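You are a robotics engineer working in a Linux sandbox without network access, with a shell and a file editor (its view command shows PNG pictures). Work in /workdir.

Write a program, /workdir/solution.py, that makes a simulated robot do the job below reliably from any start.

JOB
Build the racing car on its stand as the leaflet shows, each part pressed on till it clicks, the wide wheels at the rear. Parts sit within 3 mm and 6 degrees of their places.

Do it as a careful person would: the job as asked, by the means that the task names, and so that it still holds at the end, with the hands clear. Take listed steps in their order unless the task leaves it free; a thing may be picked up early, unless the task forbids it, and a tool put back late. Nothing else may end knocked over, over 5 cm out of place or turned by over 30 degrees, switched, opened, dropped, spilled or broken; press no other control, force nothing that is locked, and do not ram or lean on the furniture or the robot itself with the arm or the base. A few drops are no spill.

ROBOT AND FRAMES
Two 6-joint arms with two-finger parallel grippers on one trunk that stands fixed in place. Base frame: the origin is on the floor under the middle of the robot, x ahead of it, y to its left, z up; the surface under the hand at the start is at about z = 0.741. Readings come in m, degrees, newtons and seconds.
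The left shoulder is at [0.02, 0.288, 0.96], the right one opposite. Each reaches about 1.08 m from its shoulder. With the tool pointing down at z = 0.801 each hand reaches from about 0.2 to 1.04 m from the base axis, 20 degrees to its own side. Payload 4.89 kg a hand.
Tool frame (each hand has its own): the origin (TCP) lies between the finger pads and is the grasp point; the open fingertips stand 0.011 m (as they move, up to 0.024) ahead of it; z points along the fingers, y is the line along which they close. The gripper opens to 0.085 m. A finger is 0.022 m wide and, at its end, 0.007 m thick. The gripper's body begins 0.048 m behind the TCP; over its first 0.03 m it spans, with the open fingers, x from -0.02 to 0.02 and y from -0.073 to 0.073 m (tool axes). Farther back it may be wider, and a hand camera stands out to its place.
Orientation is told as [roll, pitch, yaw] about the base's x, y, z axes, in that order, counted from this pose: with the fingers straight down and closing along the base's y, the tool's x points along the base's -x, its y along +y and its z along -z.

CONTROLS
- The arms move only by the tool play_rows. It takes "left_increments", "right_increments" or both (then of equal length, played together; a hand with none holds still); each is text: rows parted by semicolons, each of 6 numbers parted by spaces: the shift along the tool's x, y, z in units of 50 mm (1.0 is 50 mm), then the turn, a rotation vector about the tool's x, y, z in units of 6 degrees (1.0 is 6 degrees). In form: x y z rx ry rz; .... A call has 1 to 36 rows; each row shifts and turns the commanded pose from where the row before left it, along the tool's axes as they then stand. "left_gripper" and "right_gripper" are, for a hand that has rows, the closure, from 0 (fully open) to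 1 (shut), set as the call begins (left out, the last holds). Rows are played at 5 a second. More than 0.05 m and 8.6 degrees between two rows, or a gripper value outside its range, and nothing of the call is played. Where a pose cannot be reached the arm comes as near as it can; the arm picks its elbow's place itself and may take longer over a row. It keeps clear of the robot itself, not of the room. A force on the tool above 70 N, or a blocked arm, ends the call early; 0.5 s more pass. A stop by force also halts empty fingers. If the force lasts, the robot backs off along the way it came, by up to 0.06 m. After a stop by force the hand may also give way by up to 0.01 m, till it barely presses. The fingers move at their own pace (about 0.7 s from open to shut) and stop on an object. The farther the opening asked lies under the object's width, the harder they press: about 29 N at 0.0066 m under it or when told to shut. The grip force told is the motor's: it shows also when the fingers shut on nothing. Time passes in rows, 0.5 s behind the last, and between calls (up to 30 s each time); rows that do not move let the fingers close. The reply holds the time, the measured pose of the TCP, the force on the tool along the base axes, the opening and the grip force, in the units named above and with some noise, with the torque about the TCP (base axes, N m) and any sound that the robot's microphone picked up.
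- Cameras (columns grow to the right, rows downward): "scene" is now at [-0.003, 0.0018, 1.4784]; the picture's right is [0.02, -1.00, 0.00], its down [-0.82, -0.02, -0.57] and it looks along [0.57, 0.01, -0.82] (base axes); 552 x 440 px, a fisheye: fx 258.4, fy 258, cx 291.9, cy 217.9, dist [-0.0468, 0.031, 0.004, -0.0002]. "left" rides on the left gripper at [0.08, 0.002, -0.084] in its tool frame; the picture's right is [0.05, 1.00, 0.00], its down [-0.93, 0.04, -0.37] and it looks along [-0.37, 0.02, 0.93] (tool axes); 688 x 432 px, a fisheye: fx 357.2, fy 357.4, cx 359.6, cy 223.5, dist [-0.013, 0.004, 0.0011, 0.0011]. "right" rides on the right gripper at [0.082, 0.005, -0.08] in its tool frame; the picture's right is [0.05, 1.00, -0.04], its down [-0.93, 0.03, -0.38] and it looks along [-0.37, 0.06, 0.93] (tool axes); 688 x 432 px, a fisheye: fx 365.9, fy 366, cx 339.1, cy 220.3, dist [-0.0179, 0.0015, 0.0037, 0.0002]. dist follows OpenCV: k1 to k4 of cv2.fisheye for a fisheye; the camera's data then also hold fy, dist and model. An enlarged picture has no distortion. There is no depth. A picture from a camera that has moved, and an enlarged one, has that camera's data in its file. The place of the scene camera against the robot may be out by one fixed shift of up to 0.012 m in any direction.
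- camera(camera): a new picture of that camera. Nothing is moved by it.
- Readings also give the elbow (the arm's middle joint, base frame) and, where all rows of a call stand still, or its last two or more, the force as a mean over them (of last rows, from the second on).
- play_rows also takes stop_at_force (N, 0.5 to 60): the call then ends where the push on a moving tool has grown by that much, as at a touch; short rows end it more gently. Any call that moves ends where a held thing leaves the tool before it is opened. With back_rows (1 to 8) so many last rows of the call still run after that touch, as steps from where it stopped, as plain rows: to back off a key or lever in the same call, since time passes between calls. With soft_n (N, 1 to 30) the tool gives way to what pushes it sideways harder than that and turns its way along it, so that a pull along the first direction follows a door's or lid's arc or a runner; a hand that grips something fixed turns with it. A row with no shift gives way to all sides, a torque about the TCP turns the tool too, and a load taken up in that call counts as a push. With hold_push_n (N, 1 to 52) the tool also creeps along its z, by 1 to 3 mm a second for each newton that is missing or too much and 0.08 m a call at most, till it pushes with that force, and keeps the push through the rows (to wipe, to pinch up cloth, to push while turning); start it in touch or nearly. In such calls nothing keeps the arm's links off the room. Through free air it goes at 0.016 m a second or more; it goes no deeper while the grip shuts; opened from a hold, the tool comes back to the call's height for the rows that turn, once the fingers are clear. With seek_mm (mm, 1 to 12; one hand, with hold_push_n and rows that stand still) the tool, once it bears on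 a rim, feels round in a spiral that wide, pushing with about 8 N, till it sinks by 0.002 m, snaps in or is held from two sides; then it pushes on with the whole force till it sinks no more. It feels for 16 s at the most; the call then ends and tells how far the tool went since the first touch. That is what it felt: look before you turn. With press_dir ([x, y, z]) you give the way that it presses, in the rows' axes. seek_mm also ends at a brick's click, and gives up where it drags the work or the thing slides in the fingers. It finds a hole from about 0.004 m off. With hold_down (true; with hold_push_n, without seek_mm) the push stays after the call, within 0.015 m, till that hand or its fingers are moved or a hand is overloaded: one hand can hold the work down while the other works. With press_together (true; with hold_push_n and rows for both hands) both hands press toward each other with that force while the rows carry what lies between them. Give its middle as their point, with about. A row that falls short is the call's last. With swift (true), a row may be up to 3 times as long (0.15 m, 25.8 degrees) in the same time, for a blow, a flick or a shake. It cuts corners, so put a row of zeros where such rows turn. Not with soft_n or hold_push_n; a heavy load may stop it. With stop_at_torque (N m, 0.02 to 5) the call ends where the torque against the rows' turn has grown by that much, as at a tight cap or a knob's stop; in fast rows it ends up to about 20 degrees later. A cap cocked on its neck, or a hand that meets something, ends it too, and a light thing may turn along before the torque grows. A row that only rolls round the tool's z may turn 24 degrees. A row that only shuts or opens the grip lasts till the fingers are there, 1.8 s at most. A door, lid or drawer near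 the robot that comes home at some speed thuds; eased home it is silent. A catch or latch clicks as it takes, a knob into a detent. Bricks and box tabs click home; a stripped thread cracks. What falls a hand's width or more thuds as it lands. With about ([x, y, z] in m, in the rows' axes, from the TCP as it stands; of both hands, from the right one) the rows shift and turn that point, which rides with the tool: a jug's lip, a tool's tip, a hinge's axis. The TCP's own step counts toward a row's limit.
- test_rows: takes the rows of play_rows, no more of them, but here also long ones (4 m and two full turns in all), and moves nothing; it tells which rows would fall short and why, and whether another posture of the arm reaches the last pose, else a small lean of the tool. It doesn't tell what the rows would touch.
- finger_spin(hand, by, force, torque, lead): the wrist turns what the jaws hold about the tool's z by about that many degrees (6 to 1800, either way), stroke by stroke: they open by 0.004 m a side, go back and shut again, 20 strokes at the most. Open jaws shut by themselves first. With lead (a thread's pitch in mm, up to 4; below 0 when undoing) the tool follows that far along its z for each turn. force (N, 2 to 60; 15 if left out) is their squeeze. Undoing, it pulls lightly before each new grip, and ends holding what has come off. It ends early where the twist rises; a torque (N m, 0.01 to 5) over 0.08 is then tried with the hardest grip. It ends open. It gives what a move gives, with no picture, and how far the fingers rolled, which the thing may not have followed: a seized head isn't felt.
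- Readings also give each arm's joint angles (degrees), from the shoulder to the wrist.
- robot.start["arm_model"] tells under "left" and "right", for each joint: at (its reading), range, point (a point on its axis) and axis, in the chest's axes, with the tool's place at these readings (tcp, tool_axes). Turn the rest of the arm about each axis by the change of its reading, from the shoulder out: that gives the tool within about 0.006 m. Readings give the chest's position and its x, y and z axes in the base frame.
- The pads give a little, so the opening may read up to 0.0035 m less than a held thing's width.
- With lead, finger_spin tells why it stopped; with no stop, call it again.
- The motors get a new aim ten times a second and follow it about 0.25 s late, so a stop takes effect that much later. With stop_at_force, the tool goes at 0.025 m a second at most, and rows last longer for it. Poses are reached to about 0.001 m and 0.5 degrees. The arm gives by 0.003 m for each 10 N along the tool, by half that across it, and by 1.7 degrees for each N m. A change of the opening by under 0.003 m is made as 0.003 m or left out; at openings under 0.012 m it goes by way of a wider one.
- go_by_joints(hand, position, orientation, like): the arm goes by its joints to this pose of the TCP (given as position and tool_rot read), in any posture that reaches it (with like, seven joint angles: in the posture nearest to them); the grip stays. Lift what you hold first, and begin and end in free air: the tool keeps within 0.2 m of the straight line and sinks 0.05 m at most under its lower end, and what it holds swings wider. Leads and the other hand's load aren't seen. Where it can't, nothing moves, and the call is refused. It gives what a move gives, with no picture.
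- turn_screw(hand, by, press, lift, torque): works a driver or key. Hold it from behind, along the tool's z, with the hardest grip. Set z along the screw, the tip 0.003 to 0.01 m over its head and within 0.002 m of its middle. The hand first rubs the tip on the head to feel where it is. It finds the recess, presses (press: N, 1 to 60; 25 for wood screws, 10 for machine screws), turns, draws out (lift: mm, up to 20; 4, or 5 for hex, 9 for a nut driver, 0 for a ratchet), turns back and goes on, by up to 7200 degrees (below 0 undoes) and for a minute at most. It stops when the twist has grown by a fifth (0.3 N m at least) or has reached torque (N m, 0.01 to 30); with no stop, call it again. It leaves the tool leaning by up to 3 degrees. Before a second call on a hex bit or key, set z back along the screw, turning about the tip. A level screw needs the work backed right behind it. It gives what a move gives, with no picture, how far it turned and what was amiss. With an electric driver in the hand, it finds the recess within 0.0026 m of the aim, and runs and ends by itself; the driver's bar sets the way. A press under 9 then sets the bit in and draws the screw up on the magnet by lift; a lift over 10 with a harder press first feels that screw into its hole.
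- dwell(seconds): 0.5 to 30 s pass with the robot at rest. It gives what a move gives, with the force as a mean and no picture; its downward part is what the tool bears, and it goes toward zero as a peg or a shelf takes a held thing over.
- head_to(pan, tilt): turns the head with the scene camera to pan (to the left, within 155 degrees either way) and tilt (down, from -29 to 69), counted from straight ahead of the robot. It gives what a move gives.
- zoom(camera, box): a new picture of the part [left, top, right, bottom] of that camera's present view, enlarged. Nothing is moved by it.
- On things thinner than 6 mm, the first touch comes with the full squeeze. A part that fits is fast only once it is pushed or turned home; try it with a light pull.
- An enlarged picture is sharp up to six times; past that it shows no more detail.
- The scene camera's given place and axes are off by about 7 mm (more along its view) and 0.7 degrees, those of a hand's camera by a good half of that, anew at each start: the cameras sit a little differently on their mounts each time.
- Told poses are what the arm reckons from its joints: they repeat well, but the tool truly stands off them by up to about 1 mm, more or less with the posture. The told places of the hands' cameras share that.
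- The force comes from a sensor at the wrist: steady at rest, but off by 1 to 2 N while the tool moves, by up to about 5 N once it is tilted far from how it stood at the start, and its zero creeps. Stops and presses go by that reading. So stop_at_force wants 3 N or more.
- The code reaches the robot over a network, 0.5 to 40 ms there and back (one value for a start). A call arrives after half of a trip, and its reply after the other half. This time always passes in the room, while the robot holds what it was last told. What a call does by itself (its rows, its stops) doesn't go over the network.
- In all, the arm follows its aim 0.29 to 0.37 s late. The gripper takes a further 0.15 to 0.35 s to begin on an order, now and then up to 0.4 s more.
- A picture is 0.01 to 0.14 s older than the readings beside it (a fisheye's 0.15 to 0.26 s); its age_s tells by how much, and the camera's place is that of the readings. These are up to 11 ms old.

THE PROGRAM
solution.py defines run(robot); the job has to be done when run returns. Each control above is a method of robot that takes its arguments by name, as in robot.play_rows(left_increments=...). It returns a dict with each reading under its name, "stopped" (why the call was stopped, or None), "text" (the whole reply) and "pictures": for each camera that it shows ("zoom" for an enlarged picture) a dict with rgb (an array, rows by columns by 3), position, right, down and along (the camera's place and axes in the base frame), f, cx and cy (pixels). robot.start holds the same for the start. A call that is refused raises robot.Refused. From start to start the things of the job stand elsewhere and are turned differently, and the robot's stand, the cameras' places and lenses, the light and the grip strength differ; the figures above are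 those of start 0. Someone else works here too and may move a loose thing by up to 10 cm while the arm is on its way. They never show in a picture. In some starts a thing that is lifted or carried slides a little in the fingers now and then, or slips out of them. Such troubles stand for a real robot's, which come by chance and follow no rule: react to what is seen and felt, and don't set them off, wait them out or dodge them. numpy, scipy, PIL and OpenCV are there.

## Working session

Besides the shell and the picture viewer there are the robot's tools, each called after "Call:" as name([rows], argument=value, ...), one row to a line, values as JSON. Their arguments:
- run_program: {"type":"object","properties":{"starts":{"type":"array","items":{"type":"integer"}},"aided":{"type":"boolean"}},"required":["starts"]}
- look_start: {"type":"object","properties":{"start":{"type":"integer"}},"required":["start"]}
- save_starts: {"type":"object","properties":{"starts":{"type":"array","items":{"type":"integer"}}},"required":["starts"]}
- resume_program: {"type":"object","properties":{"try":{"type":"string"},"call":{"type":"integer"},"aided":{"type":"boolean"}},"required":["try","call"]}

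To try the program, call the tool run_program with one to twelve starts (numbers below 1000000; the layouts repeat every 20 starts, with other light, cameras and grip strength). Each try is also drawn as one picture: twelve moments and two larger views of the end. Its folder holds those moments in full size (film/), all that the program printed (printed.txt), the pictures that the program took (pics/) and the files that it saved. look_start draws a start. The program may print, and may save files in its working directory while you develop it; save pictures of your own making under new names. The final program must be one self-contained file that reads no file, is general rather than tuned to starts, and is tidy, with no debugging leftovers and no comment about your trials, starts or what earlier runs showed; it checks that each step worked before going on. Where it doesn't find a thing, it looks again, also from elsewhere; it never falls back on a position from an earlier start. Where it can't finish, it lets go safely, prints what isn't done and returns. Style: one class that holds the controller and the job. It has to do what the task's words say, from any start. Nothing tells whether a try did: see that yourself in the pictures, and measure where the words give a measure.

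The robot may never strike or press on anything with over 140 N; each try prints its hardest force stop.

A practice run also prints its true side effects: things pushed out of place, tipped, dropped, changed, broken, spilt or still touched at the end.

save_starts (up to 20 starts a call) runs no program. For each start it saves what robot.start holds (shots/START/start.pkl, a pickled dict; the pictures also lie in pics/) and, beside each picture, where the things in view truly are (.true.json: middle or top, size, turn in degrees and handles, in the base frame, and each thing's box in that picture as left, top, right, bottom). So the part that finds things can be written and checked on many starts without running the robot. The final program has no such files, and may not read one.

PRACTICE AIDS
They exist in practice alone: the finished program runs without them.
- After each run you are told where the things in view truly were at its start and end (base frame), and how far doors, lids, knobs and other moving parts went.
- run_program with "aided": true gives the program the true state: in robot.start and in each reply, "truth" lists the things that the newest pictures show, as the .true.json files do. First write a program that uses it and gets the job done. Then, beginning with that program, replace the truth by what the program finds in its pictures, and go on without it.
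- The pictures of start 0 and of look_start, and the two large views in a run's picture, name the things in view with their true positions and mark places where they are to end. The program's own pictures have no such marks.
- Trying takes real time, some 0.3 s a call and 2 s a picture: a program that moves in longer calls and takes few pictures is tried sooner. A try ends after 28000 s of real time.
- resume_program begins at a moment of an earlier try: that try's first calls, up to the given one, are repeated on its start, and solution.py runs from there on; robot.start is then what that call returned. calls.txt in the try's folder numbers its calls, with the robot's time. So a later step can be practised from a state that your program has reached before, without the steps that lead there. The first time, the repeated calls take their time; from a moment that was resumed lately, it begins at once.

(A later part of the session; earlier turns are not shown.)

View /workdir/pics/m.png

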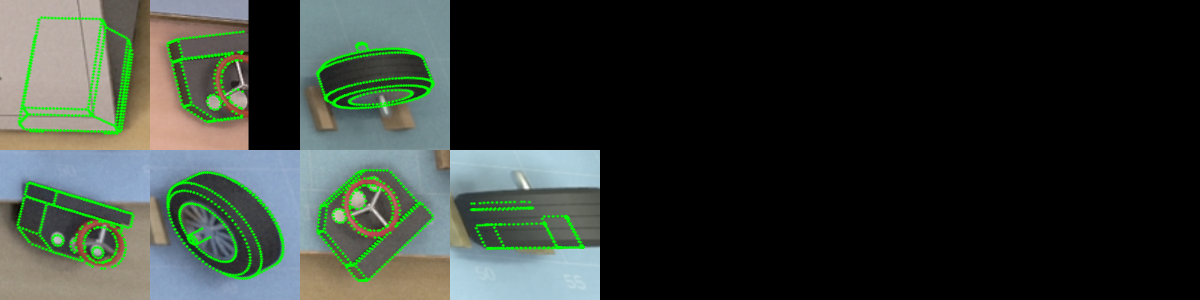

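```bash
cd /workdir && ls && wc -l src/*.py && cat src/a_geom.py src/b_models.py
```

```text
dev
pics
runs
shots
solution.py
src
start0
  232 src/a_geom.py
  191 src/b_models.py
  198 src/c_vision.py
  250 src/c_vision2.py
   63 src/d_arm.py
  934 total
"""Builds the racing car kit on its stand.

Lengths are in millimetres, angles in radians, and poses are 4 x 4 matrices.
Every thing is known as a set of convex solids. Their edges are matched to the
pictures to find its pose, and their surfaces keep the hands clear of it.
"""
from functools import lru_cache
from itertools import product
from types import SimpleNamespace as Record

import cv2
import numpy as np
from numpy.lib.stride_tricks import sliding_window_view
from numpy.linalg import inv, norm
from scipy.linalg import block_diag
from scipy.spatial import ConvexHull
from scipy.spatial.transform import Rotation

X, Y, Z = np.eye(3)
DEG = np.pi / 180


# ---------------------------------------------------------------- poses

def unit(v):
    v = np.asarray(v, float)
    return v / np.maximum(norm(v, axis=-1, keepdims=True), 1e-12)


def frame(place=(0, 0, 0), axes=np.eye(3)):
    pose = np.eye(4)
    pose[:3, :3], pose[:3, 3] = axes, place
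    return pose


def turn(vector):
    return frame(axes=cv2.Rodrigues(np.asarray(vector, float))[0])


def turn_of(pose):
    return Rotation.from_matrix(pose[:3, :3]).as_rotvec()


def carry(pose, points):
    return points @ pose[:3, :3].T + pose[:3, 3]


def nudge(step):
    """The pose for six numbers: a shift and a rotation vector."""
    return frame(step[:3]) @ turn(step[3:6])


def step_of(pose):
    return np.r_[pose[:3, 3], turn_of(pose)]


def heading(angle):
    return np.array([np.cos(angle), np.sin(angle), 0.0])


def across(axis):
    """Two unit vectors square to the axis and to each other."""
    first = unit(np.cross(Y if abs(axis[1]) < 0.9 * norm(axis) else Z, axis))
    return first, np.cross(unit(axis), first)


# ---------------------------------------------------------------- shapes

def solid(paint, points, rounding=0.0, seen=1.0):
    """The hull of the points, grown by the rounding; seen weighs its edges."""
    return Record(paint=paint, points=np.array(points, float), rounding=rounding, seen=seen)


def box(paint, xs, ys, zs, rounding=0.0, seen=1.0):
    spans = [(-s, s) if np.isscalar(s) else sorted(s) for s in (xs, ys, zs)]
    corners = product(*[(low + rounding, high - rounding) for low, high in spans])
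    return solid(paint, list(corners), rounding, seen)


def mirrored(paint, points, rounding=0.0, seen=1.0):
    return solid(paint, [(x, s * y, z) for x, y, z in points for s in (-1, 1)], rounding, seen)


def ring(centre, axis, radius, count):
    u, v = across(np.asarray(axis, float))
    angles = np.arange(count)[:, None] * 2 * np.pi / count
    return np.asarray(centre) + radius * (np.cos(angles) * u + np.sin(angles) * v)


def lathed(paint, foot, axis, profile, count=12, seen=1.0):
    rings = [ring(foot + height * axis, axis, radius, count) for radius, height in profile]
    return solid(paint, np.vstack(rings), 0.0, seen)


def rods(paint, path, radius, seen=1.0):
    path = np.array(path, float)
    return [solid(paint, np.vstack([ring(p, b - a, 0.01, 3) for p in (a, b)]), radius, seen)
            for a, b in zip(path, path[1:])]


def facets(piece):
    """A solid's bounding planes, and its edges as ends and face normals."""
    hull = ConvexHull(piece.points)
    edges, bevels = [], []
    for i, neighbours in enumerate(hull.neighbors):
        for k, j in enumerate(neighbours):
            first, second = hull.equations[i, :3], hull.equations[j, :3]
            if i < j and first @ second < 0.99999:
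                a, b = piece.points[np.delete(hull.simplices[i], k)]
                edges.append((a, b, first, second))
                if piece.rounding > 0.6:
                    bevels.append(np.r_[unit(first + second), -unit(first + second) @ a])
    planes = np.unique(np.round(np.vstack([hull.equations] + bevels), 5) + 0.0, axis=0)
    return planes - [0, 0, 0, piece.rounding], edges


def skin(piece, spacing):
    """Evenly spread points on a solid's faces, each with its normal."""
    hull = ConvexHull(piece.points)
    corners = piece.points[hull.simplices]
    sides = corners[:, 1:] - corners[:, :1]
    areas = np.cumsum(norm(np.cross(sides[:, 0], sides[:, 1]), axis=1)) / 2
    order = np.arange(int(areas[-1] / spacing ** 2)) + 0.5
    face = np.searchsorted(areas, order * spacing ** 2)
    share = order[:, None] * [0.7548777, 0.5698403] % 1
    share = np.where(share.sum(1, keepdims=True) > 1, 1 - share, share)
    normals = hull.equations[face, :3]
    points = corners[face, 0] + np.einsum('nk,nkd->nd', share, sides[face])
    return np.hstack([points + piece.rounding * normals, normals])


def shape(pieces, scale=1.0, spacing=1.5):
    """Samples a set of solids for matching, sight lines and clearances."""
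    pieces = [solid(p.paint, p.points * scale, p.rounding * scale, p.seen) for p in pieces]
    planes, lines, faces = [], [], []
    for index, piece in enumerate(pieces):
        bounds, edges = facets(piece)
        planes.append(bounds)
        for a, b, first, second in edges:
            length = norm(b - a)
            if length > 0.45:
                count = max(1, round(length / spacing))
                crease = -0.4 < first @ second < 0.82
                sharp = crease * (1.0 if piece.rounding < 0.6 else 0.15)
                row = np.r_[unit(b - a), first, second, piece.rounding, sharp,
                            piece.seen * length / count, index]
                points = a + (np.arange(count)[:, None] + 0.5) / count * (b - a)
                lines.append(np.hstack([points, np.tile(row, (count, 1))]))
        points = skin(piece, 1.4 * spacing)
        faces.append(np.c_[points, np.full(len(points), index)])
    lines, faces = np.vstack(lines), np.vstack(faces)

    def exposed(points, owner):
        buried = np.zeros(len(points), bool)
        for index, bounds in enumerate(planes):
            buried |= (owner != index) & ((points @ bounds[:, :3].T + bounds[:, 3]).max(1) < 0)
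        return ~buried

    outward = unit(lines[:, 6:9] + lines[:, 9:12])
    rim = lines[:, :3] + lines[:, 12:13] * outward
    keep = exposed(rim + 0.05 * outward, lines[:, 15])
    lines, rim = lines[keep], rim[keep]
    faces = faces[exposed(faces[:, :3] + 0.05 * faces[:, 3:6], faces[:, 6])]
    centres = np.array([(p.points.min(0) + p.points.max(0)) / 2 for p in pieces])
    cloud = np.vstack([rim, faces[:, :3]])
    middle = (cloud.min(0) + cloud.max(0)) / 2
    return Record(
        planes=planes, centres=centres, middle=middle, radius=norm(cloud - middle, axis=1).max(),
        reaches=np.array([norm(p.points - c, axis=1).max() + p.rounding
                          for p, c in zip(pieces, centres)]),
        at=lines[:, :3], tangent=lines[:, 3:6], first=lines[:, 6:9], second=lines[:, 9:12],
        rounding=lines[:, 12], sharp=lines[:, 13], weight=lines[:, 14],
        owner=lines[:, 15].astype(int), rim=rim, cloud=cloud,
        spots=faces[:, :3], normals=faces[:, 3:6], spot_owner=faces[:, 6].astype(int),
        paints=[p.paint for p in pieces], sketches={})


def hidden(model, points, eyes, owner=None):
    """Which sight lines from the points to the eyes the model cuts, in its own frame."""
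    rays = eyes - points
    ways = unit(rays)
    ahead = ways @ model.centres.T - np.sum(ways * points, 1)[:, None]
    apart = (np.sum(points ** 2, 1)[:, None] - 2 * points @ model.centres.T
             + np.sum(model.centres ** 2, 1) - np.maximum(ahead, 0) ** 2)
    near = apart < model.reaches ** 2
    if owner is not None:
        near[np.arange(len(points)), owner] = False
    cut = np.zeros(len(points), bool)
    for index in np.flatnonzero(near.any(0)):
        rows = np.flatnonzero(near[:, index] & ~cut)
        planes = model.planes[index]
        height = planes[:, :3] @ points[rows].T + planes[:, 3:] + 0.03
        slope = planes[:, :3] @ rays[rows].T + 1e-9
        when = -height / slope
        enters = np.where(slope < 0, when, 0).max(0, initial=0)
        cut[rows] = enters < np.where(slope > 0, when, 1).min(0, initial=1)
    return cut


def contour(model, eye):
    """Edge samples that face the eye: their numbers, places and weights."""
    rays = eye - model.at
    first = np.einsum('nd,nd->n', rays, model.first) > 0
    second = np.einsum('nd,nd->n', rays, model.second) > 0
    outline = first != second
    weight = model.weight * np.where(outline, 1.0, 0.5 * first * model.sharp)
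    rows = np.flatnonzero(weight > 0)
    side = unit(np.cross(model.tangent[rows], rays[rows]))
    side *= np.sign(np.sum(side * (model.first[rows] + model.second[rows]), 1))[:, None]
    points = np.where(outline[rows, None], model.at[rows] + model.rounding[rows, None] * side,
                      model.rim[rows])
    return rows, points, weight[rows]




def rests(model, is_round=False):
    """The poses in which a model lies still on z = 0, the most upright first."""
    hull = ConvexHull(model.cloud)
    corners = model.cloud[hull.vertices] - model.spots.mean(0)
    ups = []
    for up in sorted(-hull.equations[:, :3], key=lambda up: -(corners @ up).min()):
        known = any(abs(up[2] - old[2]) < 0.1 if is_round else up @ old > 0.94 for old in ups)
        if not known:
            tipped = unit(ring(up, up, 0.07, 16))
            if (corners @ tipped.T).min(0).max() < (corners @ up).min() + 0.03:
                ups.append(up)
    poses = []
    for up in sorted(ups, key=lambda up: abs(up[2]) if is_round else -up[2]):
        pose = frame(axes=np.array([*across(up), up])) @ frame(-model.middle)
        poses.append(frame(-carry(pose, model.cloud)[:, 2].min() * Z) @ pose)
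    return poses


# ---------------------------------------------------------------- the kit
# Nominal sizes; their common scale is measured. The car's x points to its rear
# and its z up from the stand's foot. A part has the car's axes and its origin
# between its holes; a wheel's z points outward along its axle.

BOARD = np.array([170.0, 415.0])
BOARD_THICKNESS = 12.0
OPEN = 85
PAINTS = {  # hues against the board's own, and how widely they scatter
    'grey': ([-0.34, -0.02, -0.1], [0.08, 0.04, 0.3]),
    'slate': ([-0.26, -0.03, -0.66], [0.11, 0.04, 0.28]),
    'black': ([-0.33, -0.03, -1.18], [0.11, 0.05, 0.38]),
    'steel': ([-0.08, -0.01, -0.33], [0.14, 0.03, 0.24]),
    'green': ([0.04, 0.39, -0.86], [0.22, 0.17, 0.28]),
    'yellow': ([-1.54, 0.43, -0.24], [0.35, 0.14, 0.25]),
    'gold': ([-1.5, 0.33, -0.85], [0.5, 0.14, 0.32]),
    'tan': ([-1.2, -0.02, -0.68], [0.24, 0.11, 0.33]),
    'red': ([-1.39, -0.51, -0.64], [0.3, 0.2, 0.25]),
}
FRONT_AXLE, REAR_AXLE, AXLE_HEIGHT, HUB_FACE = -84, 106, 42, 54


def pegs(paint, places):
    profile = [(2.4, 0), (2.4, 5.8), (1.3, 7)]
    return [lathed(paint, np.array(place), Z, profile, 10) for place in places]


def holes(places):
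    return [lathed('black', np.array([x, y, 0]), Z, [(2.8, -0.1), (2.8, 0.2)], seen=2)
            for x, y in places]


def chassis():
    outline = [(-144, 16), (-130, 20.4), (-95, 24.9), (-51, 27), (100, 27), (145, 17)]
    pieces = [mirrored('grey', [(x, y, z) for x, y in outline for z in (30, 36)]),
              box('black', (-107, 126), 28.5, (0, 14), 2, seen=0.2),
              box('grey', (-98, -66.3), 12, (35, 48), 2.5)]
    pieces += pegs('grey', [(x, 0, 36) for x in (0, 24, 63, 91, 112, 134)])
    for s in (-1, 1):
        pairs = [(-114, 7), (-54, 14), (-39, 11), (44, 13)]
        pieces += pegs('grey', [(x, s * y, 36) for x, y in pairs])
        pieces.append(box('green', (-47, 36), (23 * s, 27 * s), (30, 58), 1))
        for x in (FRONT_AXLE, REAR_AXLE):
            pieces.append(box('black', (x - 7.8, x + 7.8), (39.2 * s, 53.8 * s), (34.3, 49.7), 0.4))
            wishbone = [(x - 13, 25 * s, 36), (x, 41 * s, 42), (x + 13, 25 * s, 36)]
            pieces += rods('steel', wishbone, 1.2, seen=0)
    return pieces


def radiator():
    return ([box('tan', 5.9, 13, (0, 8), 0.3), box('tan', 6, 12.9, (8, 14.8), 1)]
            + holes([(0, -7), (0, 7)]))


def seat():
    back = [(10.2, 17.9, 10), (20.3, 17.9, 10), (15, 18, 42), (20.1, 18, 42)]
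    return [box('tan', 22, 20, (0, 8.2), 0.3), box('tan', (-22, 20), 20, (8, 11.3), 1.5),
            mirrored('tan', back, 2)]


def dashboard():
    panel = [(x, y, z) for x in (-6.6, 3.3) for y, z in [(20.5, 8.5), (20.5, 25.6), (11.9, 32.4)]]
    steering = ring((13, 0, 21), X, 11.1, 14)
    dials = [lathed('grey', np.array([3.8, y, 26]), X, [(r, -0.1), (r, 0.2)])
             for y, r in [(0, 4), (11, 3), (-11, 3)]]
    return ([box('black', 7, 21, (0, 8), 0.3), mirrored('black', panel, 0.5)] + dials
            + rods('red', [*steering, steering[0]], 1.4, seen=0.5))


def hoop():
    half = [(0, 18, 8), (0, 17.4, 45.5), (0, 8.6, 61.5)]
    tube = half + [(0, 0, 63)] + [(x, -y, z) for x, y, z in half[::-1]]
    return ([box('steel', 6.4, 22, (0, 10.8), 0.5), box('steel', 6, 17.1, (6, 44.5), 1)]
            + rods('steel', tube, 2.2))


def engine():
    block = [(x, y, z) for x in (-22.3, 22.3) for y, z in [(14.7, 8.5), (22.5, 20.5), (22.2, 27.5)]]
    covers = [box('red', 21.9, (13.2 * s, 22.9 * s), (28, 32.8), 1.2) for s in (-1, 1)]
    return ([box('grey', 22.9, 15, (0, 8), 0.3), mirrored('grey', block, 0.5)] + covers
            + pegs('grey', [(-11, 0, 28), (11, 0, 28)]))


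def intake():
    trumpets = [lathed('gold', np.array([x, y, 0]), Z, [(2.2, 15), (3.7, 23.7), (3.7, 24)], 10, 0.3)
                for x in (-15, -5, 5, 15) for y in (-6, 6)]
    return [box('gold', 20, 11.4, (0, 15), 0.3)] + trumpets


def gearbox():
    return ([box('slate', 21, 14, (0, 8.2), 0.3), box('slate', 21, 14, (8, 20), 1.6),
             box('slate', (-21, -11), 14, (19, 28), 2.5)]
            + pegs('slate', [(-1, 0, 20), (13, 0, 20)]))


def wing():
    blade = [(-16.3, 43.5, 34.6), (-16.3, 43.5, 40.7), (15.5, 43.5, 36.5), (15.5, 43.5, 43.1)]
    plate = [(-16.9, 32), (-16.9, 42.8), (6.2, 47.9), (17.8, 47.9), (17.8, 32.1)]
    ends = [solid('green', [(x, s * y, z) for x, z in plate for y in (44.1, 46)]) for s in (-1, 1)]
    return [box('black', 14, 13, (0, 8), 0.3), box('black', 11.1, 5, (7, 36), 1),
            mirrored('yellow', blade, 1)] + ends


def nose():
    sections = [(-90, 16.3, 16.1), (-76, 20.3, 20.2), (-41, 24.7, 25), (6, 26.9, 27.9)]
    shell = [(x, w * np.cos(a) ** 0.6, h * np.sin(a) ** 0.6)
             for x, w, h in sections for a in np.linspace(0, np.pi / 2, 9)]
    stripe = [(x, y * w, z * h + 0.1) for x, w, h in sections
              for y, z in [(0.383, 0.96), (0.383, 0.988), (0.19, 1), (0, 1)]]
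    return [mirrored('green', shell), mirrored('yellow', stripe)]


def wheel(paint, radius, half):
    tyre = [(radius - 3, -half), (radius, 3 - half), (radius, half - 3), (radius - 3, half)]
    hub = [(15.2, -half - 0.2), (14.5, half + 0.2)]
    axle = [(2.45, half), (2.45, half + 9), (1.45, half + 10)]
    return [lathed('black', 0 * Z, Z, tyre, 36), lathed(paint, 0 * Z, Z, hub, 24, seen=0.6),
            lathed('steel', 0 * Z, -Z, axle, seen=2)]


def kind(pieces, jaws, twins=1, ups=(Z,)):
    """jaws: closing axis, middle of the grip, width and cost of each way to hold a part.

    twins: how many turns about z leave it the same. ups: what mostly points up as it lies.
    """
    twins = [turn(2 * np.pi * k / twins * Z) for k in range(twins)]
    return Record(pieces=pieces, jaws=jaws, round=len(twins) > 2, twins=twins,
                  ups=[carry(twin, up) for twin in twins for up in ups])


def part_of(name, scale):
    part = Record(**vars(KIT[name]), name=name, model=shape(KIT[name].pieces, scale), pose=None)
    part.lies = rests(part.model, part.round)
    part.jaws = [(axis, scale * np.array(centre), scale * width, cost)
                 for axis, centre, width, cost in part.jaws]
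    return part


KIT = {
    'nose': kind(nose(), [(Y, (-8, 0, 10), 52.5, 0), (Y, (-30, 0, 10), 50.5, 1)]),
    'wing': kind(wing(), [(X, (-0.4, 0, 39), 33.8, 0), (Y, (4, 0, 16), 10, 1),
                          (Y, (5, 0, 4), 26, 2)], 1, [X, Z]),
    'engine': kind(engine(), [(Y, (0, 0, 25), 46, 0), (X, (0, 0, 20), 45.7, 1)], 2),
    'rear wheel': kind(wheel('gold', 27.95, 13), [(Y, (0, 0, 0), 55.9, 0)], 24, [X]),
    'front wheel': kind(wheel('steel', 24.9, 9.5), [(Y, (0, 0, 0), 49.8, 0)], 24, [X]),
    'dashboard': kind(dashboard(), [(X, (3.65, 0, 21), 21.5, 0), (Y, (-1.5, 0, 17), 42, 0)],
                      1, [X, Z]),
    'seat': kind(seat(), [(Y, (16, 0, 33), 40, 0), (Y, (8, 0, 10), 40, 0.5),
                          (X, (0, 0, 5), 44, 2)]),
    'intake': kind(intake(), [(Y, (0, 0, 11), 22.8, 0), (X, (0, 0, 9), 40, 1)], 2),
    'gearbox': kind(gearbox(), [(Y, (0, 0, 12), 28, 0), (X, (0, 0, 11), 42, 1)]),
    'radiator': kind(radiator(), [(Y, (0, 0, 8), 26, 0), (X, (0, 0, 8), 12, 1)], 1, [X, Z]),
    'hoop': kind(hoop(), [(Y, (0, 0, 36), 39.5, 0), (X, (0, 0, 30), 12, 0.5)], 2),
}


def fingertip(opening):
    """How far the fingertips stand ahead of the TCP."""
    return np.sqrt(57.5 ** 2 - (opening / 2 - 5.7) ** 2) - 33.0


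def fingers(opening):
    tip, pieces = fingertip(opening), []
    pad = [(6.25 + 4.7 * np.cos(a), 4.7 - 4.7 * np.sin(a)) for a in np.linspace(0, np.pi / 2, 5)]
    back = [(6, 6.25), (11.6, 6.25), (13.6, 11.15), (13.6, 39), (6, 39)]
    for s in (-1, 1):
        layers = [[(x, y, z) for x, z in pad + [(10.95, 37.4)] for y in layer]
                  for layer in [(0.05, 1.55), (1.55, 6.65)]]
        for points in layers + [[(6.8, y, z) for y, z in back]]:
            pieces.append(solid('black', [(k * x, s * (opening / 2 + y), tip - z)
                                          for x, y, z in points for k in (-1, 1)]))
    return pieces


@lru_cache(maxsize=None)
def gripper(opening):
    """An envelope of the hand and its camera, for an opening in whole millimetres."""
    tip, half, wide = fingertip(opening), opening / 2, 63 + 12 * opening / 85
    pieces = [box('black', (62, 102), 20, (-122, -82)), box('black', (0, 80), 20, (-135, -100)),
              lathed('black', 0 * Z, -Z, [(22, 75), (39, 98), (39, 200)])]
    for s in (-1, 1):
        back = [(half + 6, tip - 6), (half + 12, tip - 6), (half + 14, tip - 11),
                (half + 14, tip - 39), (half + 6, tip - 39)]
        links = [(half + 1, tip - 39), (half + 16, tip - 39), (half + 33, tip - 55), (wide, -75),
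                 (wide, -98), (0, -98), (0, -60)]
        pieces += [box('black', 11, (s * half, s * (half + 7.5)), (tip - 38, tip)),
                   solid('black', [(x, s * y, z) for x in (-7, 7) for y, z in back]),
                   solid('black', [(x, s * y, z) for x in (-20, 20) for y, z in links])]
    return shape(pieces, spacing=9)
```

```bash
cd /workdir && cat src/c_vision.py src/d_arm.py
```

```text
# ---------------------------------------------------------------- pictures

def camera_pose(picture):
    left, _, right = np.linalg.svd(np.array([picture[k] for k in ('right', 'down', 'along')]).T)
    return frame(1000 * np.array(picture['position']), left @ right)


def view_of(picture, correction=np.eye(4)):
    """An enlarged picture with the pose of the camera that took it."""
    rgb = np.asarray(picture['rgb'])
    return Record(pose=camera_pose(picture) @ correction, focal=picture['f'], rgb=rgb,
                  centre=np.array([picture['cx'], picture['cy']]),
                  size=np.array(rgb.shape[1::-1]), screens=[], blurs={})


def project(view, points):
    """The pixels of points that are given in the camera's frame."""
    return view.centre + view.focal * points[..., :2] / np.maximum(points[..., 2:], 1.0)


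def within(view, pixels, border=3):
    return ((pixels > border) & (pixels < view.size - 1 - border)).all(-1)


def blurred(view, sigma):
    """The picture smoothed, on a scale that makes dark and light edges count alike."""
    level = round(np.log2(max(sigma / 0.9, 1)))
    if level not in view.blurs:
        tones = 16 * np.sqrt(view.rgb.astype(np.float32) + 8)
        view.blurs[level] = cv2.GaussianBlur(tones, (0, 0), 0.9 * 2 ** level)
    return view.blurs[level]


def sample(image, pixels):
    return cv2.remap(image, pixels.astype(np.float32), None, cv2.INTER_LINEAR,
                     borderMode=cv2.BORDER_REPLICATE)


def grid(pose, half, pitch):
    """Points that cover a rectangle in the pose's x-y plane."""
    xs, ys = [pitch * np.arange(-round(h / pitch), round(h / pitch) + 1) for h in half]
    return carry(pose, np.stack(np.broadcast_arrays(xs[None], ys[:, None], 0.0), -1))


def rectified(view, points):
    """What the view shows at a grid's points, and which of them lie in the picture."""
    seen = carry(inv(view.pose), points)
    pitch = norm(points[0, 1] - points[0, 0]) * view.focal / max(np.median(seen[..., 2]), 100)
    pixels = project(view, seen)
    return sample(blurred(view, 0.5 * pitch), pixels), within(view, pixels)


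def hues(tones):
    """Blue against red, green against both, and brightness, as logarithms."""
    return 2 * np.log(tones / 256) @ np.array([[-1, 0, 1], [-0.5, 1, -0.5], [1 / 3] * 3], np.float32).T


def board_outline(points, blueness):
    """The blue rectangle that is most like the board: its pose and half sizes."""
    pitch = norm(points[0, 1] - points[0, 0])
    best, found = 0.45, None
    for level in np.linspace(*np.percentile(blueness, [30, 97]), 14):
        mask = cv2.morphologyEx((blueness > level).astype(np.uint8), cv2.MORPH_OPEN, np.ones((3, 3)))
        for patch in cv2.findContours(mask, cv2.RETR_LIST, cv2.CHAIN_APPROX_SIMPLE)[0]:
            area = cv2.contourArea(patch) * pitch ** 2
            if area > np.prod(BOARD):
                corners = sample(points, cv2.boxPoints(cv2.minAreaRect(patch))[None])[0]
                sides = sorted(corners[[0, 2]] - corners[1], key=norm)
                half = norm(sides, axis=1) / 2
                likeness = area / (4 * half.prod()) - abs(np.log(half / BOARD)).sum()
                if likeness > best:
                    away = unit(np.cross(sides[1] * np.sign(sides[1][1]), Z))
                    axes = np.array([away, np.cross(Z, away), Z]).T
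                    best, found = likeness, Record(pose=frame(corners.mean(0), axes), half=half)
    return found


# ---------------------------------------------------------------- matching edges

def body(model, pose, spread=None, axes=np.eye(3), **more):
    """A model at a pose. spread: how far it may shift and turn along the axes, and grow."""
    return Record(model=model, pose=pose, spread=spread, axes=axes, **more)


def middle(thing):
    return carry(thing.pose, thing.model.middle)


def freedom(shift, lift=None, tilt=0.0, swing=None, growth=0.0):
    lift, swing = shift if lift is None else lift, tilt if swing is None else swing
    return np.array([shift, shift, lift, tilt * DEG, tilt * DEG, swing * DEG, growth]) + 1e-5


def in_sight(view, thing, points, owner, others):
    """Which points of a thing's model lie in the picture with nothing before them."""
    places, eye = carry(thing.pose, points), view.pose[:3, 3]
    clear = within(view, project(view, carry(inv(view.pose), places)))
    way = unit(middle(thing) - eye)
    for other in [thing, *view.screens, *(o for o in others if o is not thing)]:
        rows = np.flatnonzero(clear)
        near = norm(np.cross(middle(other) - eye, way)) < other.model.radius + thing.model.radius
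        if near and len(rows):
            back = inv(other.pose)
            clear[rows] = ~hidden(other.model, carry(back, places[rows]), carry(back, eye),
                                  owner[rows] if other is thing else None)
    return clear


def visible_edges(view, thing, others):
    rows, points, weight = contour(thing.model, carry(inv(thing.pose), view.pose[:3, 3]))
    clear = in_sight(view, thing, points, thing.model.owner[rows], others)
    return points[clear], thing.model.tangent[rows[clear]], weight[clear]


def edge_offsets(view, pose, edges, reach):
    """How far the picture's edges lie beside the model's, and how strong they are."""
    points, tangents, weight = edges
    relative = inv(view.pose) @ pose
    seen = carry(relative, points)
    pixels = project(view, seen)
    along = unit(project(view, carry(relative, points + 0.1 * tangents)) - pixels)
    normal = along[:, ::-1] * [-1, 1]
    zoom = view.focal / seen[:, 2].mean()
    step = max(0.7, reach * zoom / 5)
    image = blurred(view, max(0.9, 0.6 * step))
    offsets = step * np.arange(-10, 11)
    lines = pixels[:, None] + offsets[:, None] * normal[:, None]
    profile = sum(sample(image, lines + k * max(1, zoom / 2) * along[:, None]) for k in (-1, 0, 1))
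    slope = norm(profile[:, 2:] - profile[:, :-2], axis=2) * max(0.6, 1.3 / step) / 3
    before, peak, after, offsets = slope[:, :-2], slope[:, 1:-1], slope[:, 2:], offsets[2:-2]
    merit = (((peak >= before) & (peak > after)) * peak / (peak + 12)
             * np.exp(-0.5 * (offsets / max(reach * zoom, 2)) ** 2))
    best = np.arange(len(merit)), merit.argmax(1)
    before, peak, after = before[best], peak[best], after[best]
    fraction = np.clip(0.5 * (before - after) / (before - 2 * peak + after - 1e-6), -1, 1)
    offset = (offsets[best[1]] + step * fraction) * seen[:, 2] / view.focal
    trust = ((merit[best] > 0) * peak ** 2 / (peak ** 2 + 64)
             / (1 + (offset / max(0.15, 0.4 * reach, 0.5 / zoom)) ** 2))
    ways = np.c_[normal, -(normal * seen[:, :2]).sum(1) / seen[:, 2]] @ view.pose[:3, :3].T
    return Record(offset=offset, weight=weight * trust, ways=ways, normal=normal,
                  places=carry(pose, points), length=weight.sum())


def fit(views, things, reaches, others=(), slack=0.02):
    """Moves the things till their edges lie on the pictures' edges.

    slack is how far each picture may be out. Each thing gets the length of its
    edges in sight, and as its match the share of them that was found.
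    """
    first = 7 * len(things)
    prior = np.diag(np.r_[np.zeros(first), np.repeat(np.ones(len(views)) / slack, 2) ** 2])
    for k, thing in enumerate(things):
        axes = block_diag(thing.axes, thing.axes, 1) / thing.spread
        prior[7 * k:7 * k + 7, 7 * k:7 * k + 7] = axes @ axes.T
    moved, edges = np.zeros(len(prior)), {}
    for count, reach in enumerate(np.repeat(reaches, 2)):
        normal, pull = prior.copy(), -prior @ moved
        for k, thing in enumerate(things):
            thing.length = found = 0.0
            for j, view in enumerate(views):
                if count % 4 == 0:
                    edges[k, j] = visible_edges(view, thing, [*things, *others])
                if len(edges[k, j][0]) > 4:
                    got = edge_offsets(view, thing.pose, edges[k, j], reach)
                    arms = got.places - middle(thing)
                    rows = np.c_[got.ways, np.cross(arms, got.ways), (arms * got.ways).sum(1),
                                 got.normal]
                    columns = np.r_[7 * k:7 * k + 7, first + 2 * j, first + 2 * j + 1]
                    weight = got.weight / max(0.5, reach) ** 2
                    normal[np.ix_(columns, columns)] += rows.T @ (rows * weight[:, None])
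                    pull[columns] += rows.T @ (weight * got.offset)
                    thing.length += got.length
                    found += got.weight.sum()
            thing.match = found / (thing.length + 10)
        change = np.linalg.solve(normal, pull)
        moved += change
        moved[first:] = 0
        for thing, step in zip(things, change[:first].reshape(-1, 7)):
            pivot = frame(middle(thing))
            grown = frame(axes=(1 + step[6] * (thing.spread[6] > 1e-4)) * np.eye(3))
            thing.pose = pivot @ nudge(step) @ grown @ inv(pivot) @ thing.pose


def mount_error(view, tool):
    """How a hand's camera sits off its told place, from a view of the open fingers."""
    model, trials = shape(fingers(OPEN + 0.15), spacing=1.0), []
    for shift in sorted(product(range(-3, 4), repeat=3), key=norm):
        start = frame(view.pose[:3, :3] @ np.multiply(shift, [4, 4, 7])) @ tool
        trials.append(body(model, start, freedom(10, tilt=0.01)))
        fit([view], trials[-1:], [5, 3, 2, 1])
        trials[-1].spread = freedom(10, tilt=0.5)
        fit([view], trials[-1:], [1, 0.6, 0.4, 0.3])
        if sum(trial.match > 0.65 for trial in trials) == 3:
            break
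    best = max(trials, key=lambda trial: trial.match)
    return inv(view.pose) @ tool @ inv(best.pose) @ view.pose, best.match
# ---------------------------------------------------------------- arms

SIDE = {'left': 1, 'right': -1}
OTHER = {'left': 'right', 'right': 'left'}
UPPER_ARM, FOREARM, WRIST_ASIDE, WRIST_ALONG, TOOL_LENGTH = 425.0, 392.0, 134.0, 100.0, 242.0
TOOL_DOWN = np.diag([-1.0, 1.0, -1.0])


def shoulder(hand):
    return np.array([60.0, 420.0 * SIDE[hand], 960.0])


def wrist_axes(hand, place, way):
    """The wrist's middle, the arm's azimuth and the axis of the last joint but one."""
    wrist = place - TOOL_LENGTH * way
    dx, dy, _ = wrist - shoulder(hand)
    azimuth = np.arctan2(dy, dx) + SIDE[hand] * np.arcsin(min(1, WRIST_ASIDE / np.hypot(dx, dy)))
    return wrist, azimuth, unit(np.cross(way, heading(azimuth + np.pi / 2)))


def posture(hand, pose):
    """How the arm stands with its tool at this pose, and whether it can."""
    way = pose[:3, 2]
    wrist, azimuth, axis = wrist_axes(hand, pose[:3, 3], way)
    out, aside = heading(azimuth), heading(azimuth + np.pi / 2)
    knuckle = wrist - WRIST_ALONG * axis - shoulder(hand)
    span = np.hypot(knuckle @ out, knuckle[2])
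    bend = np.arccos(np.clip((span ** 2 - UPPER_ARM ** 2 - FOREARM ** 2)
                             / (2 * UPPER_ARM * FOREARM), -1, 1))
    lean = (np.arctan2(knuckle @ out, knuckle[2])
            - np.arctan2(FOREARM * np.sin(bend), UPPER_ARM + FOREARM * np.cos(bend)))
    roll = np.arctan2(-axis @ pose[:3, 1], -axis @ pose[:3, 0])
    inward = -SIDE[hand] * aside
    elbow = shoulder(hand) + UPPER_ARM * (np.sin(lean) * out + np.cos(lean) * Z)
    knuckle = knuckle + shoulder(hand)
    chain = [shoulder(hand) + 138 * inward, elbow + 138 * inward, elbow,
             knuckle - 145 * inward, knuckle, wrist, wrist - 25 * way, pose[:3, 3] - 100 * way]
    fine = (18 * DEG < bend < 150 * DEG and -60 * DEG < lean < 100 * DEG
            and abs(way @ aside) < np.sin(66 * DEG) and abs(roll) < 170 * DEG)
    return Record(fine=fine, roll=roll, bend=bend, chain=np.array(chain))


def rolled(hand, place, way, roll):
    """The tool's pose from its place, its direction and the last joint's angle."""
    back = -wrist_axes(hand, place, way)[2]
    return frame(place, np.array([back, np.cross(way, back), way]).T) @ turn(-roll * Z)


def between(hand, start, goal, stride=45.0):
    """Poses along a straight line that never wind the wrist past its end."""
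    rolls = posture(hand, start).roll, posture(hand, goal).roll
    count = max(1, int(np.ceil(norm(goal[:3, 3] - start[:3, 3]) / stride)),
                int(np.ceil(abs(rolls[1] - rolls[0]) / (8 * DEG))))
    while True:
        poses = []
        for share in np.linspace(0, 1, count + 1):
            blend = (1 - share) * start + share * goal
            roll = (1 - share) * rolls[0] + share * rolls[1]
            poses.append(rolled(hand, blend[:3, 3], unit(blend[:3, 2]), roll))
        widest = max(norm(turn_of(inv(a) @ b)) for a, b in zip(poses, poses[1:]))
        if widest < 8.4 * DEG or count > 150:
            return poses[1:]
        count = int(np.ceil(count * widest / (8 * DEG)))
```

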